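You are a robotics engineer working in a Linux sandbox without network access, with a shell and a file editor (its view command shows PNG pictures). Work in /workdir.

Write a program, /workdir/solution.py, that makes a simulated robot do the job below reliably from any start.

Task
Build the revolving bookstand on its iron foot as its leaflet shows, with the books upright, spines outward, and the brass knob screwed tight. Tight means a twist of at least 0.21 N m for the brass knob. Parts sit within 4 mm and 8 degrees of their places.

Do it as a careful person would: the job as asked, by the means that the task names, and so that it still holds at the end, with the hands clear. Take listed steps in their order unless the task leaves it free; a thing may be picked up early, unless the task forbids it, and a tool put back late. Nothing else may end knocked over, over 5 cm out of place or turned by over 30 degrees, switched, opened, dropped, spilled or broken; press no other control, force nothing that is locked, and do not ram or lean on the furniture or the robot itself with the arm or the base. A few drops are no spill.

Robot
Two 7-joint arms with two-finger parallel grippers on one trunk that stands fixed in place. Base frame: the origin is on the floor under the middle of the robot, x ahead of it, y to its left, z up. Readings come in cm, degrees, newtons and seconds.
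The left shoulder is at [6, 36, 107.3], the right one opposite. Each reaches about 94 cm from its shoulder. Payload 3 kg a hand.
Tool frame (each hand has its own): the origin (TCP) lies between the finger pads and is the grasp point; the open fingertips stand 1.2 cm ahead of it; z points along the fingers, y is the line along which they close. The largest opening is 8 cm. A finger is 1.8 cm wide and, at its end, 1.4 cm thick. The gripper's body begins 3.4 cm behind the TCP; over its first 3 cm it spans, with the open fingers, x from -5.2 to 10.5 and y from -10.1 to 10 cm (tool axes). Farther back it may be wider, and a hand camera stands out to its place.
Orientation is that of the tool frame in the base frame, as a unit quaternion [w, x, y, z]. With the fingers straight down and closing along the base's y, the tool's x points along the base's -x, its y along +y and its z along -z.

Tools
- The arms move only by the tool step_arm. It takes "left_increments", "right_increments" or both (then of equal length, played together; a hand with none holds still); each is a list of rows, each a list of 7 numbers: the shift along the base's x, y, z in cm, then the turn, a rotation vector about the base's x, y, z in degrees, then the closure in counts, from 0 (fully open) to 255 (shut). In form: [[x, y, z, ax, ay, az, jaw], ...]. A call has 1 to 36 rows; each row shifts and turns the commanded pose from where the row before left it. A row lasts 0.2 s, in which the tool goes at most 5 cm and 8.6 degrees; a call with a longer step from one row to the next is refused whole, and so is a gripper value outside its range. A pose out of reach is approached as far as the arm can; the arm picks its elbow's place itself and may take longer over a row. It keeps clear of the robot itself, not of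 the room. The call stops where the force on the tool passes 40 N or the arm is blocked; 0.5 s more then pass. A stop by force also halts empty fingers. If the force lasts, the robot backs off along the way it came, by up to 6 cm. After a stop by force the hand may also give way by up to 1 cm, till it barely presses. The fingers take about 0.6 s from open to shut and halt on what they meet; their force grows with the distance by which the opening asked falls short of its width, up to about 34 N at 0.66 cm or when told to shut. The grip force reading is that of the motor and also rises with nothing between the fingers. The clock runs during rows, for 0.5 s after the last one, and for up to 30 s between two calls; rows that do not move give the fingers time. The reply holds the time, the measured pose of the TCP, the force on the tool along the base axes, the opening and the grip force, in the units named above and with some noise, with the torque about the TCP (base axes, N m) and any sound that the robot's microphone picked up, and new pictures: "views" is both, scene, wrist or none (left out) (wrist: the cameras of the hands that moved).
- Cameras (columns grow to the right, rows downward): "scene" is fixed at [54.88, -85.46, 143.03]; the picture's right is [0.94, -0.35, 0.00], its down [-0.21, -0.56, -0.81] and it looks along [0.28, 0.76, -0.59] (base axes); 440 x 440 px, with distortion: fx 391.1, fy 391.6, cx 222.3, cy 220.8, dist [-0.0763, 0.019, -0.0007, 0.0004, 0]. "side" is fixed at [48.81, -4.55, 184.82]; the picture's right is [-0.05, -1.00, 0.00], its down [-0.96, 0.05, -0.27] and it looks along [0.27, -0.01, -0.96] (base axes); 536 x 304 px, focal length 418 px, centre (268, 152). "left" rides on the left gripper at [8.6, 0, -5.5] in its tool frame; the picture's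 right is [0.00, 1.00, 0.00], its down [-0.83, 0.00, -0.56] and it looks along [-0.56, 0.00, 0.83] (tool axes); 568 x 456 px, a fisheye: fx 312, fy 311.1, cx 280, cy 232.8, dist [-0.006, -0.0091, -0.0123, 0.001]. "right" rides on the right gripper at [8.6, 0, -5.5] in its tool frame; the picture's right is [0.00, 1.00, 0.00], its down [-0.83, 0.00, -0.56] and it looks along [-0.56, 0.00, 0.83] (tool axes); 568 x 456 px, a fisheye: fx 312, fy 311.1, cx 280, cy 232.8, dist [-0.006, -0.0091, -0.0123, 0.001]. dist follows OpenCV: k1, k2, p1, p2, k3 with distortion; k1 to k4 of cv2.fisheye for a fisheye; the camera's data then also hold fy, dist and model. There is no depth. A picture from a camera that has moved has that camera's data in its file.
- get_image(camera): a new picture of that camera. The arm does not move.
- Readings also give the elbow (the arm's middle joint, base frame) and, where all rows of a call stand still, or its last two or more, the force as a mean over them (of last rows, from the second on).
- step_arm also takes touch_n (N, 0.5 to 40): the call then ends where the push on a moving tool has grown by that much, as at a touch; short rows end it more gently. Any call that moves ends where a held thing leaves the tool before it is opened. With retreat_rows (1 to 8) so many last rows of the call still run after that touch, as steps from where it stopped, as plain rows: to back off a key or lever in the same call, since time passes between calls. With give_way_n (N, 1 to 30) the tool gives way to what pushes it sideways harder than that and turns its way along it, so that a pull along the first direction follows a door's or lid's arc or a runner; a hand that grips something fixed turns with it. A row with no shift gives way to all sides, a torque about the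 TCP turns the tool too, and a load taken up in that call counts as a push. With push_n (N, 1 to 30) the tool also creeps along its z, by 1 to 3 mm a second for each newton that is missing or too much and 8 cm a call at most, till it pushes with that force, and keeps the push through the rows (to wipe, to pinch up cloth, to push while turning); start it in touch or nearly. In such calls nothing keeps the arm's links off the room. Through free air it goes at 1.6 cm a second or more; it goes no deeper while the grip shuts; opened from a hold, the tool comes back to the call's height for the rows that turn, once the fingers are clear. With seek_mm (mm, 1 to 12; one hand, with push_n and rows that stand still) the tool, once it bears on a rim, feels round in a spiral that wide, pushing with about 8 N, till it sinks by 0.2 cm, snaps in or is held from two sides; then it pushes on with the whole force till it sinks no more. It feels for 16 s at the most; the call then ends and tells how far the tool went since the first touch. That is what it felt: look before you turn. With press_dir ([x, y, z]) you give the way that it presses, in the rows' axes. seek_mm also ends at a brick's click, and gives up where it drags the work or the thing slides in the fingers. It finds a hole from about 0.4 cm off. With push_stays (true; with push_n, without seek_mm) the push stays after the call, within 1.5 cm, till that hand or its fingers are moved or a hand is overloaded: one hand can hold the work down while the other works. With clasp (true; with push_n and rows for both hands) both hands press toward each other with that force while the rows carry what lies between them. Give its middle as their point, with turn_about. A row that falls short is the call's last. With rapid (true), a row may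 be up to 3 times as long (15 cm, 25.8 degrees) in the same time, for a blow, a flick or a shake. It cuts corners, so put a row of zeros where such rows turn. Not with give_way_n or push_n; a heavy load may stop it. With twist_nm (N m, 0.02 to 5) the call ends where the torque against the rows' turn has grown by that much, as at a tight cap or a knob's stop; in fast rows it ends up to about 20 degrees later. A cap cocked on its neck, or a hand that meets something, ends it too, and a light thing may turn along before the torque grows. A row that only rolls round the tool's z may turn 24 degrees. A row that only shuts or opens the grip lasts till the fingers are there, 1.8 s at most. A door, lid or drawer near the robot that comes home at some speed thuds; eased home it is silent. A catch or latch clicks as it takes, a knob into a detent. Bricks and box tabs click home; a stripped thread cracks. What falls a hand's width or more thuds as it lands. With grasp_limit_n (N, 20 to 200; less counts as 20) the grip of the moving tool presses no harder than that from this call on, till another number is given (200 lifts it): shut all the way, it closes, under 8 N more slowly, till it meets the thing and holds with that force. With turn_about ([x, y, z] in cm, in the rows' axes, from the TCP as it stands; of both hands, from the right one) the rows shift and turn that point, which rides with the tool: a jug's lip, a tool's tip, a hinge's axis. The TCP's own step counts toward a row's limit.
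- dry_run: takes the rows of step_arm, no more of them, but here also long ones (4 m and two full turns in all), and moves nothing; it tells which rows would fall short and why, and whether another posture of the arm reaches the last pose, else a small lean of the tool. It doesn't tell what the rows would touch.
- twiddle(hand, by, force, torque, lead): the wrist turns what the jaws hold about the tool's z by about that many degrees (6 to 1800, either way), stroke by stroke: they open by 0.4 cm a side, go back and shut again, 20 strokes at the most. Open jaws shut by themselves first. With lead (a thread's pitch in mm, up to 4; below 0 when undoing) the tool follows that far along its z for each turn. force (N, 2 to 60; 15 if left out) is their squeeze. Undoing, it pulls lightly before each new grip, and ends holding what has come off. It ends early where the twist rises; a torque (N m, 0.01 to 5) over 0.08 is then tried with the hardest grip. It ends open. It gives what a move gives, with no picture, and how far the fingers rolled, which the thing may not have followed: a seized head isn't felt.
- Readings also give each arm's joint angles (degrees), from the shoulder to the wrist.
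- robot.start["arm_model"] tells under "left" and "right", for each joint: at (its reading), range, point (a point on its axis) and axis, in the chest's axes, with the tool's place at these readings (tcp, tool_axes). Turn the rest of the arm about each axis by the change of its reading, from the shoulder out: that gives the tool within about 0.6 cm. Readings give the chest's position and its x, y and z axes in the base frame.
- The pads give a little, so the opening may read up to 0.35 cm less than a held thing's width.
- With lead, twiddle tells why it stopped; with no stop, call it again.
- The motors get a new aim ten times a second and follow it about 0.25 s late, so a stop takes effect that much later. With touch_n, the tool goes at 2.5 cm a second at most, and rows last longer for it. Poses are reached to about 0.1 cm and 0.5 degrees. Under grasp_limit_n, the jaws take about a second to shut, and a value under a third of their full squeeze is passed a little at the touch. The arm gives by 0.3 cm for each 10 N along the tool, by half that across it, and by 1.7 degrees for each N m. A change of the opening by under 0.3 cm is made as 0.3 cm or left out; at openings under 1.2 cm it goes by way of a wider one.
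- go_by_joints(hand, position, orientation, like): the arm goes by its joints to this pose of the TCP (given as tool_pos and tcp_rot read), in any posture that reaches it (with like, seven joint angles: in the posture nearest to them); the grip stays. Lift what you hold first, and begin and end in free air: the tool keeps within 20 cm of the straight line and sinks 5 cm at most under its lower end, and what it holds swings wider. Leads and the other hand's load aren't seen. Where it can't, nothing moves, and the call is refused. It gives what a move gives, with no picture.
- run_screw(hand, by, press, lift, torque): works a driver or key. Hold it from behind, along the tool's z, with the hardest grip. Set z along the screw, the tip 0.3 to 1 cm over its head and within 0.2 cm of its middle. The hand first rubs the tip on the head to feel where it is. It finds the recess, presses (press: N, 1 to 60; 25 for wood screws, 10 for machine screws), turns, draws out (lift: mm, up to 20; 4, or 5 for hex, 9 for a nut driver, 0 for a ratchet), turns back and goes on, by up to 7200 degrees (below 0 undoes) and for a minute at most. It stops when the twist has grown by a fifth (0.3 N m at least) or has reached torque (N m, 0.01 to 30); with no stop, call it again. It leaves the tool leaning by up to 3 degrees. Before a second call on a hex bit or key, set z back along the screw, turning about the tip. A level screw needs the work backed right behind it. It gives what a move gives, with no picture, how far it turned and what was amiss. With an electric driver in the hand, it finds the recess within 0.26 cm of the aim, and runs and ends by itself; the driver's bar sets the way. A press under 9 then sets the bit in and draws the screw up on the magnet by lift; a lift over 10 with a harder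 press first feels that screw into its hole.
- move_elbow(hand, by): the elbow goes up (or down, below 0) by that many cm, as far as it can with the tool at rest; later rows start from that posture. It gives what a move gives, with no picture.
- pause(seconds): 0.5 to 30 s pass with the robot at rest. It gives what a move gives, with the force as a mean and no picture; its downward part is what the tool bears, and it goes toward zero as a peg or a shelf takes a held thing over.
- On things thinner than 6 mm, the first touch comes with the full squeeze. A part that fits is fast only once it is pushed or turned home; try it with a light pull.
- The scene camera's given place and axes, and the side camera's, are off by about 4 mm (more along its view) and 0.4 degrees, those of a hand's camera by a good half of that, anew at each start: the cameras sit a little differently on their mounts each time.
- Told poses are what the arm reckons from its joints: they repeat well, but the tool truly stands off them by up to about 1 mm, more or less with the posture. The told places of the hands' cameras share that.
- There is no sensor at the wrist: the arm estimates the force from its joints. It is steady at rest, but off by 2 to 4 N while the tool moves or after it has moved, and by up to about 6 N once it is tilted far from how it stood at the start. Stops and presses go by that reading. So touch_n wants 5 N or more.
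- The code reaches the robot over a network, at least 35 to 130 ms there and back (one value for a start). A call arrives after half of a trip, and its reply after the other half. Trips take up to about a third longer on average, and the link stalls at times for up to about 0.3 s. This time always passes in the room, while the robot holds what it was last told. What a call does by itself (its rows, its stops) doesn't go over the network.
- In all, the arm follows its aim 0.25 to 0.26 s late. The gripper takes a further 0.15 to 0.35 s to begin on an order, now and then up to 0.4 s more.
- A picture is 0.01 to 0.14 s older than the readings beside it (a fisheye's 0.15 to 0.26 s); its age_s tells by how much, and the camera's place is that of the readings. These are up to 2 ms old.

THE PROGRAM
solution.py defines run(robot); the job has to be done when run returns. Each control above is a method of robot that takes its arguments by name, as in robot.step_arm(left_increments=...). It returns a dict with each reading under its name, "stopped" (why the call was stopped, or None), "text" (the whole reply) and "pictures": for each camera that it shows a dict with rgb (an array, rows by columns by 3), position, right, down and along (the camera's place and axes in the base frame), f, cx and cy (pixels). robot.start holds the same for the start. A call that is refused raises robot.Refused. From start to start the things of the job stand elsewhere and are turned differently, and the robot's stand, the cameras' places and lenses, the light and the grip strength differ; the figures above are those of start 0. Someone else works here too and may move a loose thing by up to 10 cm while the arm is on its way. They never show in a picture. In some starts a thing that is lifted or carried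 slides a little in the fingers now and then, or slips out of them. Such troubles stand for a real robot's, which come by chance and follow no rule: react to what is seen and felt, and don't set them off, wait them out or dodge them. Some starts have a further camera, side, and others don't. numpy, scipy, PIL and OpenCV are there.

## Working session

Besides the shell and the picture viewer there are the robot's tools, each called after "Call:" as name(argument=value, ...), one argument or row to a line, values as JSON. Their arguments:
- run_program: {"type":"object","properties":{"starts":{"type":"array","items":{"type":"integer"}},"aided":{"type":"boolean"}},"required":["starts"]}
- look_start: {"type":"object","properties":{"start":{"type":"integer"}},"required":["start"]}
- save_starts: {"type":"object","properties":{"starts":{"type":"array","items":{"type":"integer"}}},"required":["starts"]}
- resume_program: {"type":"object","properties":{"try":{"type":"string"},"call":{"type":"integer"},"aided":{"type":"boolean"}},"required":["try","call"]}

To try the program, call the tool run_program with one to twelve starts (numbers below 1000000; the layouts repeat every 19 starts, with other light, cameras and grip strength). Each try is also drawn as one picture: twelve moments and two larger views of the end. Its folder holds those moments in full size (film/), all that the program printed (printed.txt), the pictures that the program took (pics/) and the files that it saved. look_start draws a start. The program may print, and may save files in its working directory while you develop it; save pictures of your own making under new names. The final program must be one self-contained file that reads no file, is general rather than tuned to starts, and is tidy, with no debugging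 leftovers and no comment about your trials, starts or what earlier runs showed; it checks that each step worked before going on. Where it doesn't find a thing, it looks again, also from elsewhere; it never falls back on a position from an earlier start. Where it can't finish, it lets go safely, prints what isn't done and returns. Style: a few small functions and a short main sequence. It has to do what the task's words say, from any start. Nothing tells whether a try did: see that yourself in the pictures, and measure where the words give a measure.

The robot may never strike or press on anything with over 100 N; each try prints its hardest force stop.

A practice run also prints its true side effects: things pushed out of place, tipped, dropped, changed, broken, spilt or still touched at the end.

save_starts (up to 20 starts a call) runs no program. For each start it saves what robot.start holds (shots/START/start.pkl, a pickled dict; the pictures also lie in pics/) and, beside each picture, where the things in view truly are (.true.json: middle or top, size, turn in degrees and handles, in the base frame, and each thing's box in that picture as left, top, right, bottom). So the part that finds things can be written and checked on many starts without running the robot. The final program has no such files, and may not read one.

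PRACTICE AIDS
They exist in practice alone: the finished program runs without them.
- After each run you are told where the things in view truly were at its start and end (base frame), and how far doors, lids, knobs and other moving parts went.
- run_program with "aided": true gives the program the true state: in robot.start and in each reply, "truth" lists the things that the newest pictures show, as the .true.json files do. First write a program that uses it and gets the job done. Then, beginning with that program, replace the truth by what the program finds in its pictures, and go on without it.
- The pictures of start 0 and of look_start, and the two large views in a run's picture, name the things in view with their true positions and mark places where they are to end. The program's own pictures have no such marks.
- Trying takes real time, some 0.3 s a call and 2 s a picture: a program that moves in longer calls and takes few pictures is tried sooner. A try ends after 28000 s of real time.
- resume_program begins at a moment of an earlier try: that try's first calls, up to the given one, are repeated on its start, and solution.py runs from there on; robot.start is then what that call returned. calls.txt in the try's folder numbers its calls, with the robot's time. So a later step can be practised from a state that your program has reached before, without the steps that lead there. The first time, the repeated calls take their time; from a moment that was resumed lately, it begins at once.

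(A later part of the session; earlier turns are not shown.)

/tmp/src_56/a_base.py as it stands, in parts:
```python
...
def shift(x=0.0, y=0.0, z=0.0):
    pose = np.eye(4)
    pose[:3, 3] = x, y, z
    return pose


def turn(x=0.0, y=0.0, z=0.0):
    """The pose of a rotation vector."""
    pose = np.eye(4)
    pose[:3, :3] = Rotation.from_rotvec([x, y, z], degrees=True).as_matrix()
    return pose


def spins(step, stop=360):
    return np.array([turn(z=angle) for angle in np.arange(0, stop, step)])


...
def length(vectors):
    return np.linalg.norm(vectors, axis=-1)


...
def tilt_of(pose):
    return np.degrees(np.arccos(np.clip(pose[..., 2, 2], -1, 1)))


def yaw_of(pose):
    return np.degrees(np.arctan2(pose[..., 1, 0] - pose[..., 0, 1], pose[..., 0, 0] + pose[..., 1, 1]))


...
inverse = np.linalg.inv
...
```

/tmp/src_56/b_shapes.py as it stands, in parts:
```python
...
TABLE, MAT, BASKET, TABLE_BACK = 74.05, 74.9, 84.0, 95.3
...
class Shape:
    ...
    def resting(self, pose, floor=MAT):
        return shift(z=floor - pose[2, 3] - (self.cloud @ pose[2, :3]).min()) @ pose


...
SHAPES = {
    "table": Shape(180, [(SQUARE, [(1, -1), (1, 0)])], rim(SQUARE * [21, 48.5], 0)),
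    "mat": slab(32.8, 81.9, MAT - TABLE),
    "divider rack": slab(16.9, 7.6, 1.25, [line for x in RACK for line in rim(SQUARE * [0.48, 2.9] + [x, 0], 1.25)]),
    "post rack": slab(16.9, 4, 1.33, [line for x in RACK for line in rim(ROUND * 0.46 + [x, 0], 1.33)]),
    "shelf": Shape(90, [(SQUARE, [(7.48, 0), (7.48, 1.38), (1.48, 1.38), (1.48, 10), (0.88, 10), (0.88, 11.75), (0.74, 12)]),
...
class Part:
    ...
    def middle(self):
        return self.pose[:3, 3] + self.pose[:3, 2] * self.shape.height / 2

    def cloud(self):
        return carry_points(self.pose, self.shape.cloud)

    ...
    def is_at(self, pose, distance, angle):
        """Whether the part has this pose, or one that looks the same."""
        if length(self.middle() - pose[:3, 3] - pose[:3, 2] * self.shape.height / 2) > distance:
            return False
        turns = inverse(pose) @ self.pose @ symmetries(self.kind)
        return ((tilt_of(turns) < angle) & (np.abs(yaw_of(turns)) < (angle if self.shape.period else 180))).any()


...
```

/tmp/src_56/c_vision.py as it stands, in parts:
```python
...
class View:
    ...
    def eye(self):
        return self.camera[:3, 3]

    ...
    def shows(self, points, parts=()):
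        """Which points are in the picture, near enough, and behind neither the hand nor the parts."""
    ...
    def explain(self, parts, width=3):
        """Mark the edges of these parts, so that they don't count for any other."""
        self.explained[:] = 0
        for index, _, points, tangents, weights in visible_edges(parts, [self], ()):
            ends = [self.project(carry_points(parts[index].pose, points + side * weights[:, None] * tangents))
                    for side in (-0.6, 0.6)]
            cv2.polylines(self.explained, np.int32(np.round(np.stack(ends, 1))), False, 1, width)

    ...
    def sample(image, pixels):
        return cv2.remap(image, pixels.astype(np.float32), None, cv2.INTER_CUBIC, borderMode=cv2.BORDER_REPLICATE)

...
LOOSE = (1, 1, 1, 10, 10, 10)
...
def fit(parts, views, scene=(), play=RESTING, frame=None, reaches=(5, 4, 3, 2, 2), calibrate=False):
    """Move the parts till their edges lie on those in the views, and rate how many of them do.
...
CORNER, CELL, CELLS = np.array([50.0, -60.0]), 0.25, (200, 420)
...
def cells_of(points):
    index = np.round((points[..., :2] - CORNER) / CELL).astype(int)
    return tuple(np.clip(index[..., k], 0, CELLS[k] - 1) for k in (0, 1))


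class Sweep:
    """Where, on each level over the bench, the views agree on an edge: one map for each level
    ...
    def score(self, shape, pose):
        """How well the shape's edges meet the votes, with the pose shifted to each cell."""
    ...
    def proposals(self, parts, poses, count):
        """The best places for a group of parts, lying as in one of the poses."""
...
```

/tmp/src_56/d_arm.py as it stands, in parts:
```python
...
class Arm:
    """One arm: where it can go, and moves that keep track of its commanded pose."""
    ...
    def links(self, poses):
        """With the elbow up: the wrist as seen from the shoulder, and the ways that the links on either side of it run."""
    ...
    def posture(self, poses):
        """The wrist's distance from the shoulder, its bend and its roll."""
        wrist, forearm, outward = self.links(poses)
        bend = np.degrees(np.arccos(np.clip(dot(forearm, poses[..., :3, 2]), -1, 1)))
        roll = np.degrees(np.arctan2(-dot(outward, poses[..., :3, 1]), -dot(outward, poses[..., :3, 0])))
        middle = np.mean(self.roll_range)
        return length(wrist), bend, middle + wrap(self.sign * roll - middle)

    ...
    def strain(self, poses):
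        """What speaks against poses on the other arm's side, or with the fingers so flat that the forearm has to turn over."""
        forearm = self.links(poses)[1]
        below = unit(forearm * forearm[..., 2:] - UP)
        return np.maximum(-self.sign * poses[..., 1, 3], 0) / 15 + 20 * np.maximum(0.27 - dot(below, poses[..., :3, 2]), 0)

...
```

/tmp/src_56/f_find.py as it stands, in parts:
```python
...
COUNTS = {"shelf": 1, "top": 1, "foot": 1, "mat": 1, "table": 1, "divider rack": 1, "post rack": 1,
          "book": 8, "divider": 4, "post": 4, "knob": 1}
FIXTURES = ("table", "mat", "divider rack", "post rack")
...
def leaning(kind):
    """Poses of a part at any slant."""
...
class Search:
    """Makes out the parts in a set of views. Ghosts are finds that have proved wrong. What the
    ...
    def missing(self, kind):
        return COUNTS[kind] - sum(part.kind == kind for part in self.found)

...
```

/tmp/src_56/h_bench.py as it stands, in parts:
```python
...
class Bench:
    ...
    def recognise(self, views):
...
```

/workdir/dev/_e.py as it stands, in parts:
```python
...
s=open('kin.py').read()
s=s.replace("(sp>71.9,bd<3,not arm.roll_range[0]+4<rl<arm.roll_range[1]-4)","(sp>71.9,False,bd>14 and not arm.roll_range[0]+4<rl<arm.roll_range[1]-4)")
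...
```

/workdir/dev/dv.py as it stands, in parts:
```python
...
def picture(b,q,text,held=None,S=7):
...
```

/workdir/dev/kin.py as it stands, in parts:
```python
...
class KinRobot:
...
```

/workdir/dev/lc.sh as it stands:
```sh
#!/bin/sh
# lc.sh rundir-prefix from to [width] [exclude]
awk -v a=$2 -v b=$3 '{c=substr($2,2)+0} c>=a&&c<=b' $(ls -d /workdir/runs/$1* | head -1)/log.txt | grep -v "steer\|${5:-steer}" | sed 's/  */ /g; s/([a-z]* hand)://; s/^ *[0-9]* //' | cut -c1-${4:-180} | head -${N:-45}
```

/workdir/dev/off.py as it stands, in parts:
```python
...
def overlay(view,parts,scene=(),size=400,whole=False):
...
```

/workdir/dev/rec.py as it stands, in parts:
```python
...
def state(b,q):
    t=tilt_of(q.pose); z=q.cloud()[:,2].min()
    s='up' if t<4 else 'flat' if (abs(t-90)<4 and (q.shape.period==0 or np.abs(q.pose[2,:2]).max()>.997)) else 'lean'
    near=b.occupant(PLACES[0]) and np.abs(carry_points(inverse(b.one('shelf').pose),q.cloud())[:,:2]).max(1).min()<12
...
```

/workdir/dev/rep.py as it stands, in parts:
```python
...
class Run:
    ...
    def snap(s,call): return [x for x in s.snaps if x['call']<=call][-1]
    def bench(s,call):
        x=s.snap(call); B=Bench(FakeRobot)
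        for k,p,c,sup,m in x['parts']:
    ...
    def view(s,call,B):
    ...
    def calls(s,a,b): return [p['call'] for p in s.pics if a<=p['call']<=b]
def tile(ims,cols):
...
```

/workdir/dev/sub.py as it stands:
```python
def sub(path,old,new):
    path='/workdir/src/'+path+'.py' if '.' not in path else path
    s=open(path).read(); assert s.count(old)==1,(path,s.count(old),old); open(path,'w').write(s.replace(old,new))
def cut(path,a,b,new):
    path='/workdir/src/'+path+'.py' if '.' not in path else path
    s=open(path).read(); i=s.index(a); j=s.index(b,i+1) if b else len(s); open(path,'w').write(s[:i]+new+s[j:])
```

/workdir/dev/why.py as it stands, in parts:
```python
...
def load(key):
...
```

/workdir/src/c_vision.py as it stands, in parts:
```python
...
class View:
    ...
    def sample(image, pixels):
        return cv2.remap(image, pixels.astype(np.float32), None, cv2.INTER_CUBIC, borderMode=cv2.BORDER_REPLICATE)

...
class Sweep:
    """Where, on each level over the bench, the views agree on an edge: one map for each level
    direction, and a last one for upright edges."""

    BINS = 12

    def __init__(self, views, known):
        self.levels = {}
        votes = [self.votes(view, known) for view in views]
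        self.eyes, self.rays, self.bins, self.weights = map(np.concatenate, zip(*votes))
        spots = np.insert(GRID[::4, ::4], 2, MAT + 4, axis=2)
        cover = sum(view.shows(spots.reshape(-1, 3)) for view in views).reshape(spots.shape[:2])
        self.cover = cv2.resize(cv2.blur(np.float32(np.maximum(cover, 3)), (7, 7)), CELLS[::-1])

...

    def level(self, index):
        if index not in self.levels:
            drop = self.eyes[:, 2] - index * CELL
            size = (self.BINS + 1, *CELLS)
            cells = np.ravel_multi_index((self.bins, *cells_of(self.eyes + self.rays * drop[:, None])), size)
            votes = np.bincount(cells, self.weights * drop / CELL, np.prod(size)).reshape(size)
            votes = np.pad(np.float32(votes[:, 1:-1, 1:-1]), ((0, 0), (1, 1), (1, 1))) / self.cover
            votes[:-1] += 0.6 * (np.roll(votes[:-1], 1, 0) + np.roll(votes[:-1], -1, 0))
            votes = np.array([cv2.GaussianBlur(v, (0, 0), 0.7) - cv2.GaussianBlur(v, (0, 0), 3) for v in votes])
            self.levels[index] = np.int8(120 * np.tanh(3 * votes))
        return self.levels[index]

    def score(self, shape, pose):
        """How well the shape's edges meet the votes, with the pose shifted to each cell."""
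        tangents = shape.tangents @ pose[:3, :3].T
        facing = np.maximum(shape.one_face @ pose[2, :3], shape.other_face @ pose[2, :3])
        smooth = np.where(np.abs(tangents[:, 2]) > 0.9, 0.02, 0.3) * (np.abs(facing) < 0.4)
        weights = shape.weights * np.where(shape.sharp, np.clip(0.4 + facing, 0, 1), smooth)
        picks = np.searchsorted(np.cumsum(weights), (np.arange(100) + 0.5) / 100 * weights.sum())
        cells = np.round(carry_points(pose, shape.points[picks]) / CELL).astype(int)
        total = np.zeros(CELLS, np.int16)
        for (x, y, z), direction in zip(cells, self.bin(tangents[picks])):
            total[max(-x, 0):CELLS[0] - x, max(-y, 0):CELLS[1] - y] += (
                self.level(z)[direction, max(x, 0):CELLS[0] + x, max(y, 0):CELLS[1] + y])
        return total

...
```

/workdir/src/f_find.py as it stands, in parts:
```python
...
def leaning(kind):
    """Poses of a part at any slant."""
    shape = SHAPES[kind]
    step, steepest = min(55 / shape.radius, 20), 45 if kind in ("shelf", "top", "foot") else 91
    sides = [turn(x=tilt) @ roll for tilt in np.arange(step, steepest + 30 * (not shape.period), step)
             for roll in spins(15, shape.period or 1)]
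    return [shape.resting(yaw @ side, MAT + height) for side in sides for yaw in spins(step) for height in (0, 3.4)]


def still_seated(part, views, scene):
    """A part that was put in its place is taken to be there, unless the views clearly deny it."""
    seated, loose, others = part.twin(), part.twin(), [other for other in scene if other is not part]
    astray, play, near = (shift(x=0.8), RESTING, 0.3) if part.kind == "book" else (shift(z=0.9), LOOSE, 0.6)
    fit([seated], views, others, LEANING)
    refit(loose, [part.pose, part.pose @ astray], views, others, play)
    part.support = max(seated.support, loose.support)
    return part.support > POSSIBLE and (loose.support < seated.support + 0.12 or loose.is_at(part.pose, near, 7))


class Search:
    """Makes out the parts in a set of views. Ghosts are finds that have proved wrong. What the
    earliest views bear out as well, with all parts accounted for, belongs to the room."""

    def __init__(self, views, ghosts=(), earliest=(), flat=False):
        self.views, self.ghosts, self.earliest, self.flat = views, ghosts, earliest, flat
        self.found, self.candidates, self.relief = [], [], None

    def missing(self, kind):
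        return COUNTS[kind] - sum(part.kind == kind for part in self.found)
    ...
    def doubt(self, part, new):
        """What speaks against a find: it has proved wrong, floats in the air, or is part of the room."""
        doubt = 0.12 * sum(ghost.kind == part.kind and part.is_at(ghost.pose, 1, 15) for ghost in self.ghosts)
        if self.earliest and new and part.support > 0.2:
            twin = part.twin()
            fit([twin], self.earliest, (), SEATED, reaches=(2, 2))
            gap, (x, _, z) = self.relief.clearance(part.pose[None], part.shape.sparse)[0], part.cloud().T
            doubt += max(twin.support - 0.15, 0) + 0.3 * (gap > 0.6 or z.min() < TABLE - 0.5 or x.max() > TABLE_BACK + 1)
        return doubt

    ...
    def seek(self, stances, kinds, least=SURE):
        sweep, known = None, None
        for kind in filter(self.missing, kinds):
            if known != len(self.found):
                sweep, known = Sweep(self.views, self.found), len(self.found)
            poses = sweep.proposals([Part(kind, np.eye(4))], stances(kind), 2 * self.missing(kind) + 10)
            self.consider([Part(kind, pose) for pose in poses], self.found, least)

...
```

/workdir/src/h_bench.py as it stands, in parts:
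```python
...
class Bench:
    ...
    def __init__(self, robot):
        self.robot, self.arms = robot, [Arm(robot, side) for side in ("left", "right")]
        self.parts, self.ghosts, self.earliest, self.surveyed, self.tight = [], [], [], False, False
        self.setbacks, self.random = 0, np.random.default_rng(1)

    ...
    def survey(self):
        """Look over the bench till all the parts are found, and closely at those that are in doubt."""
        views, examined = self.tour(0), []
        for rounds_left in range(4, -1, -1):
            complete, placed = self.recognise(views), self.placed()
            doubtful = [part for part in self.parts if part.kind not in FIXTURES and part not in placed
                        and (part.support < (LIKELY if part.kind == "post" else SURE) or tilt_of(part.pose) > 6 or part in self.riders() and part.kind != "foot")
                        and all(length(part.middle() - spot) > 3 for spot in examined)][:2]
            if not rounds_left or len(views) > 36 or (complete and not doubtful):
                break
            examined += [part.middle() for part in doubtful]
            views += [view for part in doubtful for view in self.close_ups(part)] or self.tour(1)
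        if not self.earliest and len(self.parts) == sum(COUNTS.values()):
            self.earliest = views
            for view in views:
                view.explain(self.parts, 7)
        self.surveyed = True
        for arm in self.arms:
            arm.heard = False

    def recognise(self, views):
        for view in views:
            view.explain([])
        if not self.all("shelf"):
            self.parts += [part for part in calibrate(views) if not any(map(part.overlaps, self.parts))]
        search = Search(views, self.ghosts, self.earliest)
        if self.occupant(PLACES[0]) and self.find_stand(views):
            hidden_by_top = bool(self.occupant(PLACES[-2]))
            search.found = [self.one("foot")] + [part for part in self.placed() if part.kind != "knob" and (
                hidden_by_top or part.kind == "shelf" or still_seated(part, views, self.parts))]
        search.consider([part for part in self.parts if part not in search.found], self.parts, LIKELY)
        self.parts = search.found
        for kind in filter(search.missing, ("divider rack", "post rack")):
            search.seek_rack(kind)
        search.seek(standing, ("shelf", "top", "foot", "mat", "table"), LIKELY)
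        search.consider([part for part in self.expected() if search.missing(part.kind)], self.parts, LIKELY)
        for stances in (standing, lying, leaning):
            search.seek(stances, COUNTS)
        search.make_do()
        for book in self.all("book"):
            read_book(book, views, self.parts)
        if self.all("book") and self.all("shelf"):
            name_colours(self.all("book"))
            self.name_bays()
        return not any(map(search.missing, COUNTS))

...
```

```bash
cd /workdir/dev && export OMP_NUM_THREADS=1 && cat > rs.py <<'EOF'
"""helpers to redo a re-survey: B,V=setup(run,call)"""
from rep import *
def pp(q): return '%s[%.1f %.1f %.1f y%.0f t%.0f]s%.2f'%(q.kind,*q.middle(),yaw_of(q.pose),tilt_of(q.pose),q.support)
def views_of(R,x,B):
    ends=[y['call'] for y in R.snaps if y['call']<x['call'] and y['tag']!='recognise']; lo=max(ends,default=0)
    n=[int(l.split()[3]) for l in open(R.dir+'/log.txt') if ' c%d recognise'%x['call'] in l][-1]
    return [R.view(c,B) for c in R.calls(0,x['call'])[-n:]]
def setup(run,call):
    R=Run(run); recs=[i for i,x in enumerate(R.snaps) if x['tag']=='recognise']
    first=R.snaps[recs[0]]; B0=R.bench(first['call']); E0=views_of(R,first,B0)
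    for v in E0: v.explain(B0.parts,7)
    i=next(i for i in recs if R.snaps[i]['call']==call); B=R.bench(R.snaps[i-1]['call']); B.earliest=E0
    for a in B.arms:
        if a.load: B.parts.remove(a.load); a.load=None
    return R,B,views_of(R,R.snaps[i],B)
def show(B,V,parts,n=3,size=300):
    ims=[]
    for q in parts:
        vs=sorted(V,key=lambda v:-(v.shows(q.cloud()[::20],[o for o in B.parts if o is not q]).mean()/length(v.eye-q.middle())))[:n]
        for v in vs: v.explain([])
        ims+=[overlay(v,[q],B.parts,size) for v in vs]
    cv2.imwrite('/workdir/v/a.png',tile(ims,min(n,4)))
EOF
cat > _a.py <<'EOF'
from rs import *
R,B,V=setup('056_start103',333); print(len(V),len(B.parts))
sh=SHAPES['divider']; best=[]
for v in V: v.explain(B.parts)
for t in (-45,-38,-30,30,38,45):
    p=sh.resting(turn(z=119)@turn(x=t)); q=Part('divider',p); q.pose=shift(*(np.array([81.8,11.9])-q.middle()[:2]))@p
    fit([q],V,B.parts,LOOSE); best.append(q); print(pp(q),q.seen)
q=max(best,key=lambda q:q.support)
S=Sweep(V,B.parts); P=leaning('divider'); print(len(P)); t=time.time()
pr=S.proposals([Part('divider',np.eye(4))],P,12); print(time.time()-t)
for p in pr:
    c=Part('divider',p); a=pp(c); sc=S.score(sh,shift(*-p[:2,3])@p)[cells_of(p[:2,3])]; fit([c],V,B.parts); b=pp(c); fit([c],V,B.parts,LOOSE); print(sc,a,b[-5:],pp(c))
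print('true',S.score(sh,shift(*-q.pose[:2,3])@q.pose).max())
show(B,V,[q],4)
EOF
python3 _a.py
```

```text
12 23
divider[81.9 11.9 78.4 y117 t40]s0.25 285.74875000000003
divider[81.7 11.8 79.1 y119 t34]s0.50 316.61499999999995
divider[81.8 11.9 79.0 y118 t32]s0.73 303.43874999999997
divider[81.9 12.0 79.1 y120 t28]s0.11 308.84374999999994
divider[82.1 12.1 78.8 y121 t33]s0.10 306.2412499999999
divider[81.9 11.9 78.3 y117 t48]s0.10 292.53499999999997
7776
23.478107690811157
2522 divider[93.0 39.4 83.0 y0 t10]s0.00 s0.24 divider[93.1 39.6 82.3 y-1 t10]s0.25
2488 divider[87.8 41.8 79.7 y175 t10]s0.00 s0.20 divider[87.8 42.0 79.9 y-180 t10]s0.21
2424 divider[87.9 41.7 79.6 y-10 t10]s0.00 s0.17 divider[87.9 41.4 79.5 y-17 t10]s0.17
2203 divider[93.2 37.3 77.1 y135 t90]s0.00 s0.19 divider[93.2 37.3 76.8 y129 t90]s0.21
2198 divider[85.0 -52.3 80.0 y-60 t90]s0.00 s0.23 divider[85.0 -52.1 80.1 y-68 t89]s0.26
2198 divider[94.5 -52.7 76.0 y-105 t90]s0.00 s0.22 divider[94.6 -52.6 76.0 y-88 t88]s0.23
2186 divider[72.3 39.5 83.1 y-15 t10]s0.00 s0.12 divider[72.3 39.5 82.7 y-16 t8]s0.11
2160 divider[85.2 -58.5 75.3 y90 t90]s0.00 s0.27 divider[85.2 -58.5 75.7 y83 t90]s0.33
2114 divider[85.0 -52.2 80.0 y-120 t90]s0.00 s0.23 divider[85.0 -52.1 80.1 y-112 t91]s0.26
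2113 divider[85.3 -58.5 75.3 y-90 t90]s0.00 s0.27 divider[85.2 -58.5 75.7 y-84 t90]s0.33
2113 divider[65.0 -57.2 83.0 y-160 t10]s0.00 s0.17 divider[64.9 -57.2 83.2 y-160 t8]s0.20
2097 divider[88.0 -52.3 80.0 y-60 t90]s0.00 s0.22 divider[88.0 -52.1 80.2 y-66 t91]s0.24
true 2509
```

View /workdir/v/a.png

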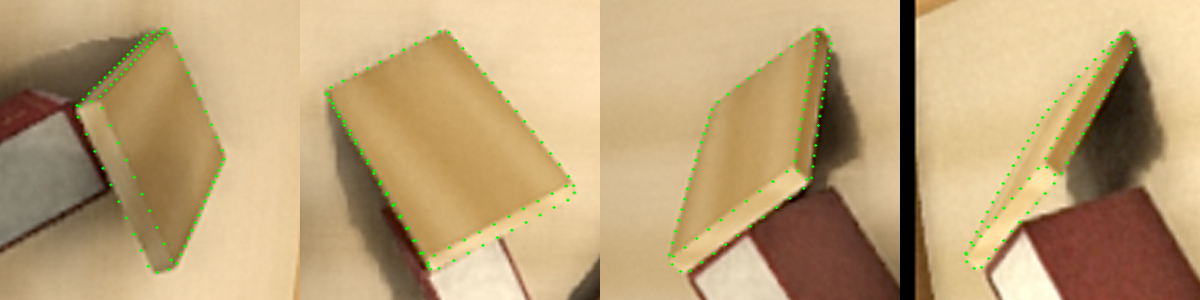

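```bash
cd /workdir/dev && export OMP_NUM_THREADS=1 && cat > mkset.py <<'EOF'
"""collect real re-surveys with fallen parts -> fallen.pkl"""
from rs import *
out=[]
for d in sorted(glob.glob('/workdir/keep/05[1-9]*')+glob.glob('/workdir/keep/06*')):
    if not os.path.exists(d+'/state.pkl'): continue
    name=d.split('/')[-1]; R=Run(name); S=R.snaps
    if not S or S[0]['tag']!='recognise' or name[:3] in('052','053'): continue
    n={int(l.split()[1][1:]):int(l.split()[3]) for l in open(d+'/log.txt') if ' recognise' in l and '->' not in l}
    for i,x in enumerate(S):
        if i and x['tag']=='recognise' and n[x['call']]==12:
            j=i
            while j+1<len(S) and S[j+1]['tag']=='recognise' and n[S[j+1]['call']]>12: j+=1
            old=[Part(k,p) for k,p,*_ in S[i-1]['parts']]
            for k,p,c,sup,m in S[j]['parts']:
                q=Part(k,p); q.support=sup
                if k not in FIXTURES and not any(o.kind==k and q.is_at(o.pose,1.2,15) for o in old):
                    first=any(kk==k and length(Part(kk,pp_).middle()-q.middle())<1 for kk,pp_,*_ in x['parts'])
                    print(name,x['call'],j-i,pp(q),'' if first else 'LATE'); out.append((name,x['call'],k,p,sup,first))
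pickle.dump(out,open('fallen.pkl','wb'))
EOF
python3 mkset.py | cut -c1-100 | sed 's/_start/ /' | paste - - | head -50
```

```text
051 78 576 0 book[67.9 13.4 78.9 y-136 t0]s0.66 	051 80 521 1 book[77.7 14.0 76.4 y61 t90]s0.65 
051 81 182 1 divider[82.4 20.0 76.0 y45 t97]s0.59 	051 81 321 1 divider[79.6 18.4 79.6 y23 t180]s0.67 
051 81 386 1 divider[79.6 18.3 79.6 y-0 t180]s0.66 	051 81 448 1 divider[79.7 18.4 79.7 y117 t180]s0.67 
051 81 509 1 divider[79.5 18.3 79.6 y61 t180]s0.68 	051 82 168 1 divider[69.5 12.4 77.7 y169 t71]s0.69 
051 82 215 1 divider[77.9 17.5 75.3 y12 t90]s0.61 	051 82 275 1 divider[86.8 28.2 76.3 y132 t83]s0.64 
051 83 307 1 post[80.8 -36.0 76.4 y-140 t91]s0.50 	051 84 126 0 divider[81.2 16.0 79.6 y84 t0]s0.70 
051 84 260 1 post[71.7 -23.4 79.6 y-147 t9]s0.61 	051 84 359 2 post[69.8 -10.6 75.6 y-2 t91]s0.64 LATE
054 86 84 0 book[70.9 6.0 78.7 y140 t0]s0.72 	054 86 123 0 book[74.1 0.6 78.7 y-159 t0]s0.68 
054 86 525 1 post[75.0 -29.2 76.5 y163 t90]s0.47 	054 86 576 1 post[73.3 -29.7 76.4 y-6 t89]s0.43 
054 89 103 0 foot[80.2 -6.1 77.4 y0 t0]s0.75 	054 89 861 0 knob[55.1 -23.7 75.8 y22 t2]s0.55 
054 89 975 0 knob[72.5 -16.2 76.7 y-6 t0]s0.64 	054 90 692 4 top[87.7 -28.9 75.9 y159 t0]s0.71 
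054 90 692 4 book[67.5 3.9 82.0 y148 t0]s0.61 	054 90 692 4 divider[70.4 2.2 82.0 y58 t0]s0.60 LATE
054 90 692 4 post[78.1 -0.0 82.0 y72 t1]s0.57 	054 90 692 4 book[70.5 -8.0 82.0 y-31 t1]s0.52 
054 90 692 4 book[74.8 -0.6 82.0 y61 t0]s0.51 	054 90 692 4 book[66.0 -5.2 82.0 y-120 t0]s0.50 LATE
054 90 692 4 book[66.0 1.3 82.0 y149 t3]s0.49 	054 90 692 4 book[63.3 -3.5 82.0 y-120 t1]s0.48 LATE
054 90 692 4 book[72.2 -5.5 81.9 y-30 t2]s0.44 	054 90 692 4 book[72.2 1.2 82.1 y59 t0]s0.39 
054 90 692 4 post[71.1 -11.2 78.3 y16 t1]s0.36 LATE	054 90 987 4 book[66.3 4.5 82.0 y153 t0]s0.66 
054 90 987 4 post[60.0 -4.5 82.1 y-127 t2]s0.51 LATE	054 90 987 4 post[70.7 12.9 75.6 y153 t90]s0.50 
054 90 987 4 divider[85.8 37.3 73.8 y-6 t90]s0.38 	054 90 987 4 divider[67.7 -6.7 82.0 y-121 t1]s0.42 
054 90 987 4 book[66.0 1.1 81.9 y-27 t177]s0.44 	054 90 1282 1 book[65.8 1.1 81.9 y149 t1]s0.56 
055 91 100 1 book[69.0 1.2 78.7 y-56 t0]s0.63 	055 91 638 1 book[71.7 11.4 76.4 y85 t90]s0.54 
055 91 704 1 book[71.8 16.5 76.3 y113 t90]s0.57 	055 91 894 1 book[63.6 -21.7 78.7 y-89 t0]s0.62 
055 94 201 2 book[69.5 18.2 76.3 y29 t90]s0.72 	055 94 201 2 book[62.5 -32.7 78.6 y-6 t0]s0.68 
055 94 201 2 book[63.4 -21.8 76.3 y-173 t90]s0.64 	055 94 432 2 divider[82.0 14.5 75.2 y13 t90]s0.52 
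055 94 912 1 book[59.2 -11.7 77.6 y-119 t90]s0.68 	055 94 990 1 book[65.0 -18.5 77.7 y-143 t90]s0.70 
055 95 112 1 shelf[82.6 9.1 81.6 y89 t0]s0.70 	055 95 358 1 divider[68.2 24.2 87.2 y30 t0]s0.66 
056 103 86 0 foot[82.4 -2.5 77.4 y-0 t0]s0.74 	056 103 294 0 divider[81.7 19.2 79.6 y5 t0]s0.78 
056 103 333 2 divider[70.6 2.3 83.0 y57 t0]s0.31 LATE	056 103 567 3 divider[58.3 -49.9 73.9 y6 t87]s0.37 LATE
056 103 678 2 divider[83.1 37.8 74.5 y92 t90]s0.32 LATE	056 103 735 3 divider[58.3 -50.3 73.3 y3 t96]s0.21 LATE
056 103 813 1 divider[58.1 -50.4 71.8 y-1 t89]s0.27 	056 96 184 1 book[81.4 -7.5 76.4 y68 t91]s0.70 
056 96 272 1 divider[74.7 18.9 75.3 y176 t90]s0.65 	056 96 396 1 divider[76.0 16.6 75.3 y118 t90]s0.58 
056 96 465 1 book[62.9 29.8 78.7 y0 t0]s0.68 	056 96 509 1 divider[77.1 15.0 75.3 y117 t90]s0.61 
056 98 309 0 post[80.2 -22.1 79.6 y-0 t0]s0.59 	056 98 464 1 book[63.8 -16.5 78.7 y-94 t0]s0.63 LATE
056 98 629 0 book[75.7 17.5 78.7 y-157 t0]s0.71 	
```

```bash
cd /workdir/dev && export OMP_NUM_THREADS=1 && grep -n "rgb\|smooth\|\.faint\|\.slopes" ../src/*.py | cut -c1-170 && cat > _e.py <<'EOF'
from sub import *
cut('c_vision','''    """Where, on each level over the bench, the views agree''','        votes = [self.votes(view, known)','''    """Where, on each level over the bench, the views agree on an edge that isn't the bare room's: one
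    map for each level direction, and a last one for upright edges."""

    BINS = 12

    def __init__(self, views, known, room=None):
        self.levels, self.room = {}, room
''')
cut('c_vision','    def level(self, index):','    def score(self','''    def tally(self, index):
        drop, size = self.eyes[:, 2] - index * CELL, (self.BINS + 1, *CELLS)
        cells = np.ravel_multi_index((self.bins, *cells_of(self.eyes + self.rays * drop[:, None])), size)
        votes = np.bincount(cells, self.weights * drop / CELL, np.prod(size)).reshape(size)
        votes = np.pad(np.float32(votes[:, 1:-1, 1:-1]), ((0, 0), (1, 1), (1, 1))) / self.cover
        votes[:-1] += 0.6 * (np.roll(votes[:-1], 1, 0) + np.roll(votes[:-1], -1, 0))
        votes = np.array([cv2.GaussianBlur(v, (0, 0), 0.7) - cv2.GaussianBlur(v, (0, 0), 3) for v in votes])
        return votes - np.maximum(self.room.tally(index), 0) if self.room else votes

    def level(self, index):
        if index not in self.levels:
            self.levels[index] = np.int8(120 * np.tanh(3 * self.tally(index)))
        return self.levels[index]

''')
EOF
python3 _e.py; cat > pr.py <<'EOF'
"""rank of the true pose among the proposals"""
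from rs import *
F=pickle.load(open('fallen.pkl','rb')); sh=SHAPES['divider']
p=sh.resting(turn(z=118)@turn(x=-32)); p=shift(*(np.array([81.8,11.9])-Part('divider',p).middle()[:2]))@p
F=[('056_start103',333,'divider',p,.7,0)]+[f for f in F if f[4]>.42 and f[2] in('divider','post') and 4<tilt_of(f[3])<170 and f[0]!='054_start90']+[f for f in F if f[:2]==('056_start98',464)]
for name,call,kind,pose,sup,first in F[int(sys.argv[1])::2]:
    R,B,V=setup(name,call); q=Part(kind,pose); known=[Part(k,p) for k,p,c,s,m in R.snap(call)['parts'] if length(Part(k,p).middle()-q.middle())>1 and (s>.45 or k!=kind)]
    B0=R.bench(R.snaps[0]['call']); room=Sweep(B.earliest,B0.parts); out=[]
    for st in (lying,leaning):
        for rm in (None,room):
            S=Sweep(V,known,rm); P=S.proposals([Part(kind,np.eye(4))],st(kind),40)
            sc=[S.score(q.shape,shift(*-p[:2,3])@p)[cells_of(p[:2,3])] for p in P]; d=[length(Part(kind,p).middle()-q.middle()) for p in P]
            k=next((i for i in range(len(P)) if d[i]<1.3),None)
            out.append('%s %4d/%4d'%(k,sc[k] if k is not None else 0,max(s for s,e in zip(sc,d) if e>7)))
    print(name,call,pp(q)[:-5],' | '.join(out),flush=True)
EOF
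(timeout 570 python3 pr.py 0 & timeout 570 python3 pr.py 1; wait) 2>&1 | tail -30
```

```text
../src/c_vision.py:20:        self.rgb = np.asarray(picture["rgb"])
../src/c_vision.py:27:        self.smooth = cv2.GaussianBlur(self.rgb.astype(np.float32), (0, 0), 0.7)
../src/c_vision.py:28:        self.slopes = [cv2.Scharr(self.smooth, -1, *order, scale=1 / 32) for order in ((1, 0), (0, 1))]
../src/c_vision.py:29:        self.faint = 2 + 0.025 * cv2.GaussianBlur(self.smooth.max(2), (0, 0), 3)
../src/c_vision.py:30:        self.explained = np.zeros(self.faint.shape, np.uint8)
../src/c_vision.py:53:        shown = ((pixels > 4) & (pixels < np.array(self.rgb.shape[1::-1]) - 5)).all(1)
../src/c_vision.py:75:        slope_x, slope_y = (np.int16(16 * slope / self.faint[..., None]) for slope in self.slopes)
../src/c_vision.py:93:        return self.sample(self.smooth, self.project(points)[:, None])[:, 0] if len(points) else np.zeros((0, 3))
../src/c_vision.py:109:                           for slope in self.slopes], -1)
../src/c_vision.py:111:        clear = np.clip((strength - skew) / self.sample(self.faint, pixels[:, None]), 0, None)[:, 1:-1] ** 2
../src/c_vision.py:259:        smooth = np.where(np.abs(tangents[:, 2]) > 0.9, 0.02, 0.3) * (np.abs(facing) < 0.4)
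../src/c_vision.py:260:        weights = shape.weights * np.where(shape.sharp, np.clip(0.4 + facing, 0, 1), smooth)
051_start81 182 divider[82.4 20.0 76.0 y45 t97] 0 4571/2498 | 0 4506/1548 | 0 4916/2598 | 0 4849/1312
056_start103 333 divider[81.8 11.9 79.1 y118 t32] None    0/2405 | None    0/1708 | None    0/2522 | 0 1442/1234
051_start82 168 divider[69.5 12.4 77.7 y169 t71] None    0/2809 | 0 1508/1109 | 0 3162/2436 | 0 3122/1064
051_start82 215 divider[77.9 17.5 75.3 y12 t90] 0 5434/2561 | 0 5145/1217 | 0 5216/2357 | 0 4974/1063
051_start83 307 post[80.8 -36.0 76.4 y-140 t91] 0 5515/2594 | 0 5373/1769 | 0 4222/2099 | 0 4132/1317
051_start84 359 post[69.8 -10.6 75.6 y-2 t91] None    0/2872 | 3 1228/1342 | None    0/2229 | 0 1363/1171
051_start82 275 divider[86.8 28.2 76.3 y132 t83] 0 3611/2768 | 0 3466/1458 | 0 4275/2252 | 0 4049/1589
054_start86 576 post[73.3 -29.7 76.4 y-6 t89] 8 2418/2775 | 0 2287/1386 | 4 2019/2232 | 0 1856/1149
051_start84 260 post[71.7 -23.4 79.6 y-147 t9] None    0/2519 | 34  908/1436 | 10 1790/2129 | 0 1615/1164
054_start86 525 post[75.0 -29.2 76.5 y163 t90] 0 3974/2701 | 0 3750/1409 | 0 2606/2278 | 0 2230/1109
056_start96 272 divider[74.7 18.9 75.3 y176 t90] 0 4998/2289 | 0 4580/1430 | 0 3904/2471 | 0 3577/2213
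055_start94 432 divider[82.0 14.5 75.2 y13 t90] 0 4754/2369 | 0 4465/1685 | 0 4696/2405 | 0 4422/2116
056_start96 509 divider[77.1 15.0 75.3 y117 t90] 0 5336/2318 | 0 5239/1460 | 0 5355/2438 | 0 5257/1891
056_start96 396 divider[76.0 16.6 75.3 y118 t90] 0 4322/2427 | 0 4287/1420 | 0 4415/2417 | 0 4390/2078
056_start98 464 book[63.8 -16.5 78.7 y-94 t0] 0 6020/2399 | 0 5894/1155 | 0 2869/2630 | 0 2610/ 931
```

```bash
cd /workdir/dev && export OMP_NUM_THREADS=1 && cat > _e.py <<'EOF'
from sub import *
cut('f_find','''    """Poses of a part at any slant."""''','def still_seated','''    """Poses of a part at any slant, more closely spaced where it has an edge on the ground."""
    shape = SHAPES[kind]
    coarse, steepest = min(55 / shape.radius, 20), (45 if kind in ("shelf", "top", "foot") else 91) + 30 * (not shape.period)
    ways = [spins(step) @ turn(x=tilt) @ roll for step, rolls in ((coarse, 15), (coarse / 2, 90))
            for tilt in np.arange(step, steepest, step) for roll in spins(rolls, shape.period or 1)]
    return [pose for way in ways for floor in (MAT, MAT + 3.4) for pose in way @ inverse(way[0]) @ shape.resting(way[0], floor)]


''')
cut('f_find','''    """Makes out the parts in a set of views.''','        self.found, self.candidates, self.relief','''    """Makes out the parts in a set of views. Ghosts are finds that have proved wrong. The room is a
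    sweep of earlier views, with all parts accounted for."""

    def __init__(self, views, ghosts=(), room=None, flat=False):
        self.views, self.ghosts, self.room, self.flat = views, ghosts, room, flat
''')
sub('f_find','if self.earliest and new','if self.room and new')
sub('f_find','fit([twin], self.earliest,','fit([twin], self.room.views,')
sub('f_find','sweep, known = Sweep(self.views, self.found), len','sweep, known = Sweep(self.views, self.found, self.room), len')
sub('f_find','2 * self.missing(kind) + 10','2 * self.missing(kind) + 12')
sub('c_vision','self.levels, self.room = {}, room','self.views, self.room, self.levels = views, room, {}')
sub('h_bench','self.parts, self.ghosts, self.earliest, self.surveyed, self.tight = [], [], [], False, False','self.parts, self.ghosts, self.room, self.surveyed, self.tight = [], [], None, False, False')
sub('h_bench','''        if not self.earliest and len(self.parts) == sum(COUNTS.values()):
            self.earliest = views
''','''        if not self.room and len(self.parts) == sum(COUNTS.values()):
            self.room = Sweep(views, self.parts)
''')
sub('h_bench','Search(views, self.ghosts, self.earliest)','Search(views, self.ghosts, self.room)')
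sub('c_vision','''        self.rgb = np.asarray(picture["rgb"])
''','')
cut('c_vision','        self.smooth = cv2.GaussianBlur','        self.explained = np.zeros','''        smooth = cv2.GaussianBlur(np.float32(picture["rgb"]), (0, 0), 0.7)
        self.rgb = np.uint8(smooth.round())
        self.slopes = [np.int16(cv2.Scharr(smooth, -1, *order, scale=2)) for order in ((1, 0), (0, 1))]
        self.faint = np.int16(128 + 1.6 * cv2.GaussianBlur(smooth.max(2), (0, 0), 3))
''')
sub('c_vision','np.int16(16 * slope / self.faint[..., None])','np.int16(slope / self.faint[..., None] * 16)')
sub('c_vision','self.sample(self.smooth,','self.sample(self.rgb,')
sub('c_vision','return cv2.remap(image, pixels.astype(np.float32), None, cv2.INTER_CUBIC, borderMode=cv2.BORDER_REPLICATE)','return np.float32(cv2.remap(image, np.float32(pixels), None, cv2.INTER_CUBIC, borderMode=cv2.BORDER_REPLICATE))')
sub('rs.py',"    for v in E0: v.explain(B0.parts,7)\n","    room=Sweep(E0,B0.parts)\n    for v in E0: v.explain(B0.parts,7)\n")
sub('rs.py',"B.earliest=E0","B.room=room")
EOF
python3 _e.py; cat > _a.py <<'EOF'
from rs import *
import resource
for a in sys.argv[1:]:
    run,call=a.split(':'); R,B,V=setup(run,int(call)); old=set(map(id,B.parts)); keep=list(B.parts); t=time.time(); ok=B.recognise(V)
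    print(a,ok,'%.0fs'%(time.time()-t),*[pp(q) for q in B.parts if id(q) not in old],'MB',resource.getrusage(0).ru_maxrss//1024,flush=True)
EOF
cp _a.py rs1.py; (python3 rs1.py 056_start103:333 056_start103:388 056_start98:464 & python3 rs1.py 051_start84:359 051_start84:260 056_start103:450; wait) 2>&1 | tail; sh lc.sh 056_start96 396 470 220 'look_at_load'
```

```text
051_start84:359 True 26s post[69.8 -10.6 75.8 y-10 t94]s0.60 MB 446
056_start103:333 True 63s divider[81.8 11.9 79.0 y-62 t32]s0.73 MB 463
051_start84:260 True 39s post[71.7 -23.4 79.6 y-134 t9]s0.61 MB 474
056_start103:388 True 64s divider[81.8 11.9 79.0 y-62 t32]s0.71 MB 489
056_start98:464 True 12s book[63.2 -3.6 81.9 y56 t1]s0.36 MB 497
056_start103:450 True 97s divider[81.8 11.9 79.0 y-62 t32]s0.72 MB 748
c396 recognise 12 views
c396 -> recognise True placed 4; weak/tilted: blue book [83.07 14.22 76.39 y-61.2 t89.8] s0.77/498 T[-0.05 -0.04 -0.02]; divider [71.85 14.32 75.32 y117.4 t87.1] s0.63/155 T[ 0.02 -0.15 -0.22]
c413 recognise 20 views
c413 -> recognise True placed 4; weak/tilted: blue book [83.10 14.20 76.38 y-60.9 t89.7] s0.72/970 T[-0.02 -0.06 -0.04]; divider [71.87 14.34 75.28 y118.4 t89.9] s0.58/482 T[ 0.01 -0.08 -0.03]
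c413 follow left blue book ASIDE cost 15.1 [83.10 14.20 76.38 y-60.9 t89.7] -> [63.00 29.75 74.90 y0.0 t0.0]
c413 pick w5.5 s5.5 g[0. 0. 6.5]
c417 -> confirm blue book [83.14 14.17 76.38 y-60.8 t89.8] s0.88/26 T[ 0.02 -0.09 -0.04]
c420 -> pick True o5.50 [77.44 10.99 77.37 y-150.8 t30.3]
c424 set_down 
c429 * l 4 row 4  the arm was blocked [62.99, 33.31, 83.05] F [-2.0, -0.7, 0.4] o 6.78
c429 !! set_down the left hand didn't get through (stopped in row 4  the arm was blocked; the commanded pose is now the measured one)
c429 TROUBLE the left hand didn't get through (stopped in row 4  the arm was blocked; the commanded pose is now the measured one)
c429 let_go 
c430 * l 8 row 8  the arm was blocked (forearm on something outside) [62.9, 33.32, 83.31] F [-1.9, 0.1, 0.7] o 6.78
c431 * l 4 row 2  the arm was blocked (forearm on something outside) [62.88, 33.3, 83.44] F [-1.6, -0.2, 0.7] o 6.78
c432 * l 6 row 2  the arm was blocked [62.78, 33.15, 83.62] F [-1.7, 0.3, 0.4] o 6.78
c433 * l 21 row 2  the arm was blocked [62.73, 33.0, 83.9] F [0.1, 0.0, 2.0] o 6.78
c433 TROUBLE the left hand didn't get through (stopped in row 2  the arm was blocked; the commanded pose is now the measured one)
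c433 let_go 
c435 * l 4 row 2  the arm was blocked (forearm on something outside) [62.64, 33.19, 84.36] F [-1.6, 0.4, 1.8] o 6.78
c438 * go_by_joints {'hand': 'left', 'position': [48.02, 47.93, 105.05], 'orientation': [0.0019999940000270003, -0.0009999970000135001, 0.9999970000135, -0.0009999970000135001], 'like': [-16, -18, 0, 140, 0, 58, -16]} No
c465 * go_by_joints {'hand': 'right', 'position': [47.98, -47.87, 104.99], 'orientation': [0.0009999970000135001, -0.0009999970000135001, 0.9999970000135, -0.0019999940000270003], 'like': [-16, -18, 0, 140, 0, 58, -16]} 
c465 recognise 12 views
c465 -> recognise True placed 4; weak/tilted: divider [71.87 14.32 75.27 y118.3 t90.0] s0.62/338 T[-0. -0.08 -0.03]
```

```bash
cd /workdir/dev && export OMP_NUM_THREADS=1 && cat > _a.py <<'EOF'
import kin
from kin import *
R=KinRobot(38)
def chain(side,J):
    m=R.start['arm_model'][side]; T=shift(*R.start['chest position']); out=[]
    for j in range(7):
        p=np.array(m['point'][j]); out.append((T@np.r_[p,1])[:3]); T=T@shift(*p)@turn(*np.array(m['axis'][j])*(J[j]-m['at'][j]))@shift(*-p)
    P=shift(*m['tcp']); P[:3,:3]=np.array(m['tool_axes']).T
    return out,T@P
S=pickle.load(open('/workdir/keep/056_start96/state.pkl','rb')); a=Arm(R,'left')
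for c,side,J,pos in S['joints']:
    if 419<=c<=436:
        o,P=chain(side,J); print(c,np.round(J).astype(int),'elbow',o[3].round(),'wrist',o[5].round(),'z',P[:3,2],'model wrist',(a.links(P)[0]+a.shoulder).round(),np.round(a.posture(P)),'%.1f'%a.strain(P))
EOF
python3 _a.py | cut -c1-220; ls ../runs/056_start96/film | head -20; grep " c42[4-9] " ../runs/056_start96/log.txt | cut -c1-60
```

```text
419 [ 19  55   3  83 -52  32 -88] elbow [ 35.  26. 119.] wrist [64. 14. 95.] z [ 0.44  0.25 -0.86] model wrist [64. 14. 96.] [ 63.  31. -88.] 0.0
421 [ 18  53   3  84 -51  33 -89] elbow [ 34.  26. 120.] wrist [64. 14. 97.] z [ 0.44  0.25 -0.86] model wrist [64. 14. 98.] [ 63.  32. -90.] 0.0
423 [ -66   61   60  117   11   44 -114] elbow [ 25.  60. 119.] wrist [55. 47. 98.] z [-0.   -0.86 -0.5 ] model wrist [ 58.  45. 101.] [  53.   70. -145.] 0.0
424 [ -65   61   60  116   10   44 -114] elbow [ 25.  60. 119.] wrist [55. 47. 97.] z [-0.   -0.86 -0.51] model wrist [ 58.  45. 101.] [  53.   70. -145.] 0.0
426 [ -64   63   58  116   10   43 -115] elbow [ 25.  60. 118.] wrist [55. 47. 96.] z [-0.   -0.86 -0.5 ] model wrist [58. 45. 99.] [  54.   70. -147.] 0.0
427 [ -64   64   58  115   10   43 -116] elbow [ 26.  60. 117.] wrist [55. 47. 95.] z [-0.   -0.86 -0.5 ] model wrist [58. 45. 99.] [  54.   69. -147.] 0.0
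428 [ -64   64   58  115   10   43 -115] elbow [ 26.  60. 117.] wrist [55. 47. 95.] z [-0.   -0.87 -0.5 ] model wrist [58. 45. 98.] [  54.   70. -147.] 0.0
429 [ -66   62   58  114   10   47 -115] elbow [ 24.  61. 118.] wrist [55. 49. 97.] z [-0.01 -0.87 -0.5 ] model wrist [ 58.  48. 100.] [  54.   72. -146.] 0.0
430 [ -67   62   59  114   10   47 -115] elbow [ 24.  61. 118.] wrist [55. 50. 97.] z [-0.01 -0.87 -0.5 ] model wrist [ 58.  48. 100.] [  54.   72. -146.] 0.0
431 [ -67   62   59  114   10   48 -115] elbow [ 24.  61. 118.] wrist [55. 50. 97.] z [-0.02 -0.87 -0.5 ] model wrist [ 58.  48. 100.] [  54.   73. -146.] 0.0
432 [ -67   62   59  115   10   48 -115] elbow [ 24.  61. 119.] wrist [55. 49. 97.] z [-0.02 -0.87 -0.49] model wrist [ 58.  48. 100.] [  54.   73. -146.] 0.0
433 [ -67   61   59  115   10   48 -115] elbow [ 24.  61. 119.] wrist [55. 49. 97.] z [-0.02 -0.87 -0.49] model wrist [ 58.  48. 101.] [  54.   73. -145.] 0.0
434 [ -67   61   60  115   10   48 -115] elbow [ 24.  61. 119.] wrist [55. 50. 98.] z [-0.02 -0.87 -0.49] model wrist [ 58.  48. 101.] [  54.   73. -145.] 0.0
435 [ -66   59   58  115   14   49 -117] elbow [ 24.  60. 120.] wrist [55. 49. 98.] z [-0.02 -0.87 -0.49] model wrist [ 58.  48. 101.] [  54.   73. -145.] 0.0
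436 [ -76   45   73  117   20   59 -109] elbow [ 19.  58. 128.] wrist [ 55.  50. 113.] z [-0.02 -0.87 -0.49] model wrist [ 57.  49. 116.] [  53.   81. -132.] 0.0
00_0s.png
01_81s.png
02_141s.png
03_232s.png
04_371s.png
05_610s.png
06_846s.png
07_1117s.png
08_1418s.png
09_1745s.png
10_2153s.png
11_2665s.png
1144 c424  set_down 
1144 c425    -> look_at_load s0.86/24 dhold [ 0.03  0.06 -0.
1151 c429     * l 4 row 4 (left hand): the arm was blocked [
1151 c429   !! set_down the left hand didn't get through (st
1151 c429 TROUBLE the left hand didn't get through (stopped 
1151 c429 let_go 
```

View /workdir/runs/056_start96/film.png

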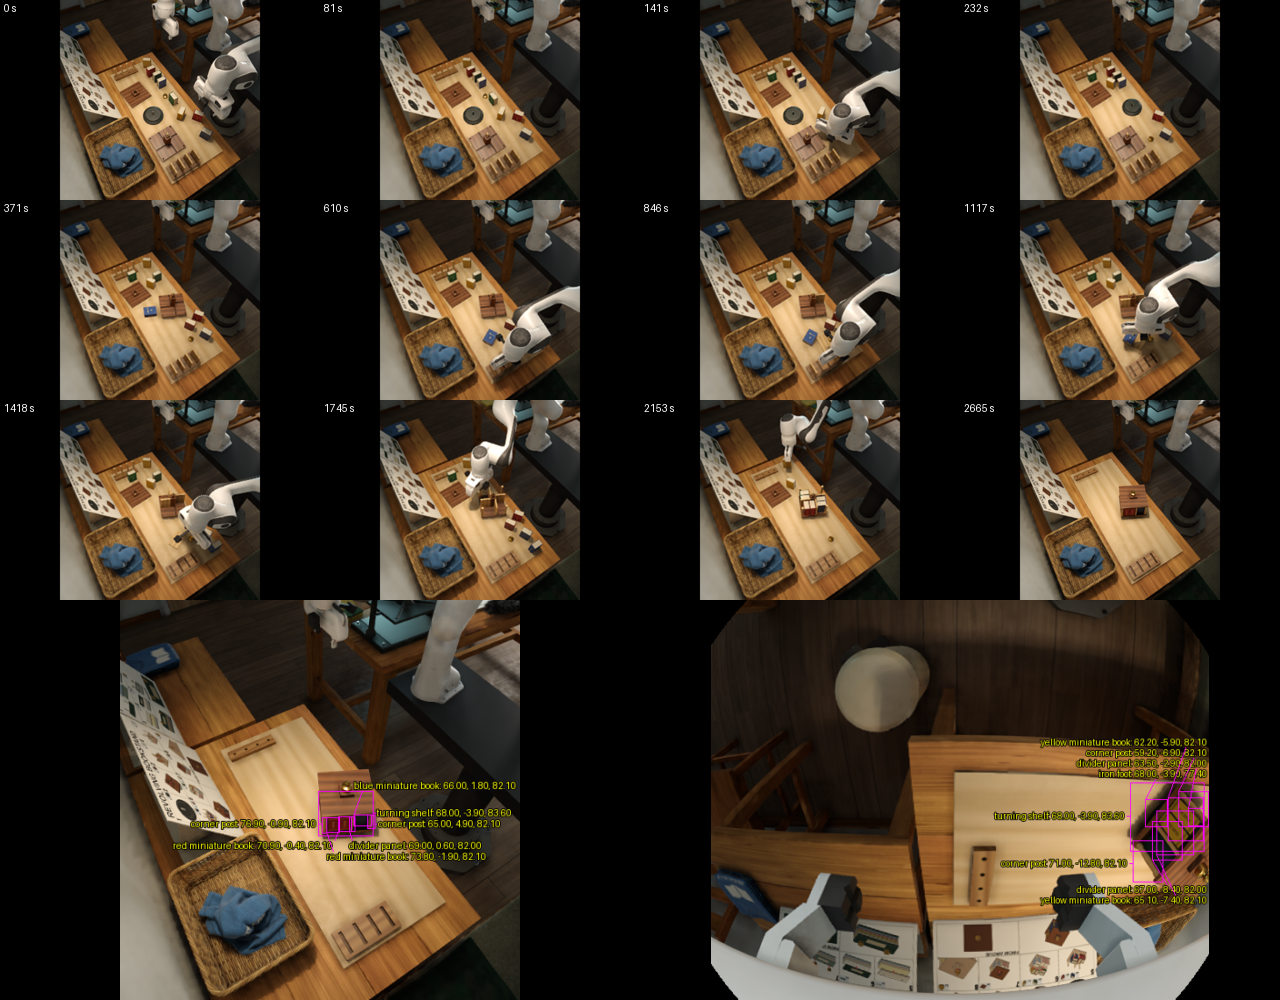

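```bash
cd /workdir/dev && cat > _a.py <<'EOF'
import cv2,numpy as np,json,glob
ims=[]
for n in (0,2,3,5):
    f=f'/workdir/shots/{n}/pics/'; g=glob.glob(f+'*scene.png')[0]; j=json.load(open(g[:-4]+'.json')); print(n,j['position'],j['along'])
for g in ('/workdir/start0/pics/000_scene.png','/workdir/start0/pics/000_side.png','/workdir/start0/pics/000_left.png'):
    im=cv2.imread(g); im=np.uint8(255*(im/255.)**.7); ims.append(cv2.resize(im,(int(im.shape[1]*520/im.shape[0]),520)))
F=sorted(glob.glob('/workdir/keep/056_start96/pics/*left.png'),key=lambda f:int(f.split('/')[-1].split('_')[0]))
row=[np.uint8(255*(cv2.imread(F[k])/255.)**.6) for k in (0,1,6)]
top=np.hstack(ims[:2]); row=np.hstack(row); row=cv2.resize(row,(top.shape[1],int(row.shape[0]*top.shape[1]/row.shape[1])))
cv2.imwrite('/workdir/v/a.png',np.vstack([top,row]))
EOF
python3 _a.py
```

```text
0 [54.88, -85.46, 143.03] [0.28, 0.7558, -0.5919]
2 [52.85, -68.45, 171.16] [0.2812, 0.4898, -0.8253]
3 [45.0, -60.82, 168.11] [0.3411, 0.4741, -0.8117]
5 [74.53, -118.45, 165.94] [-0.033, 0.8008, -0.598]
```

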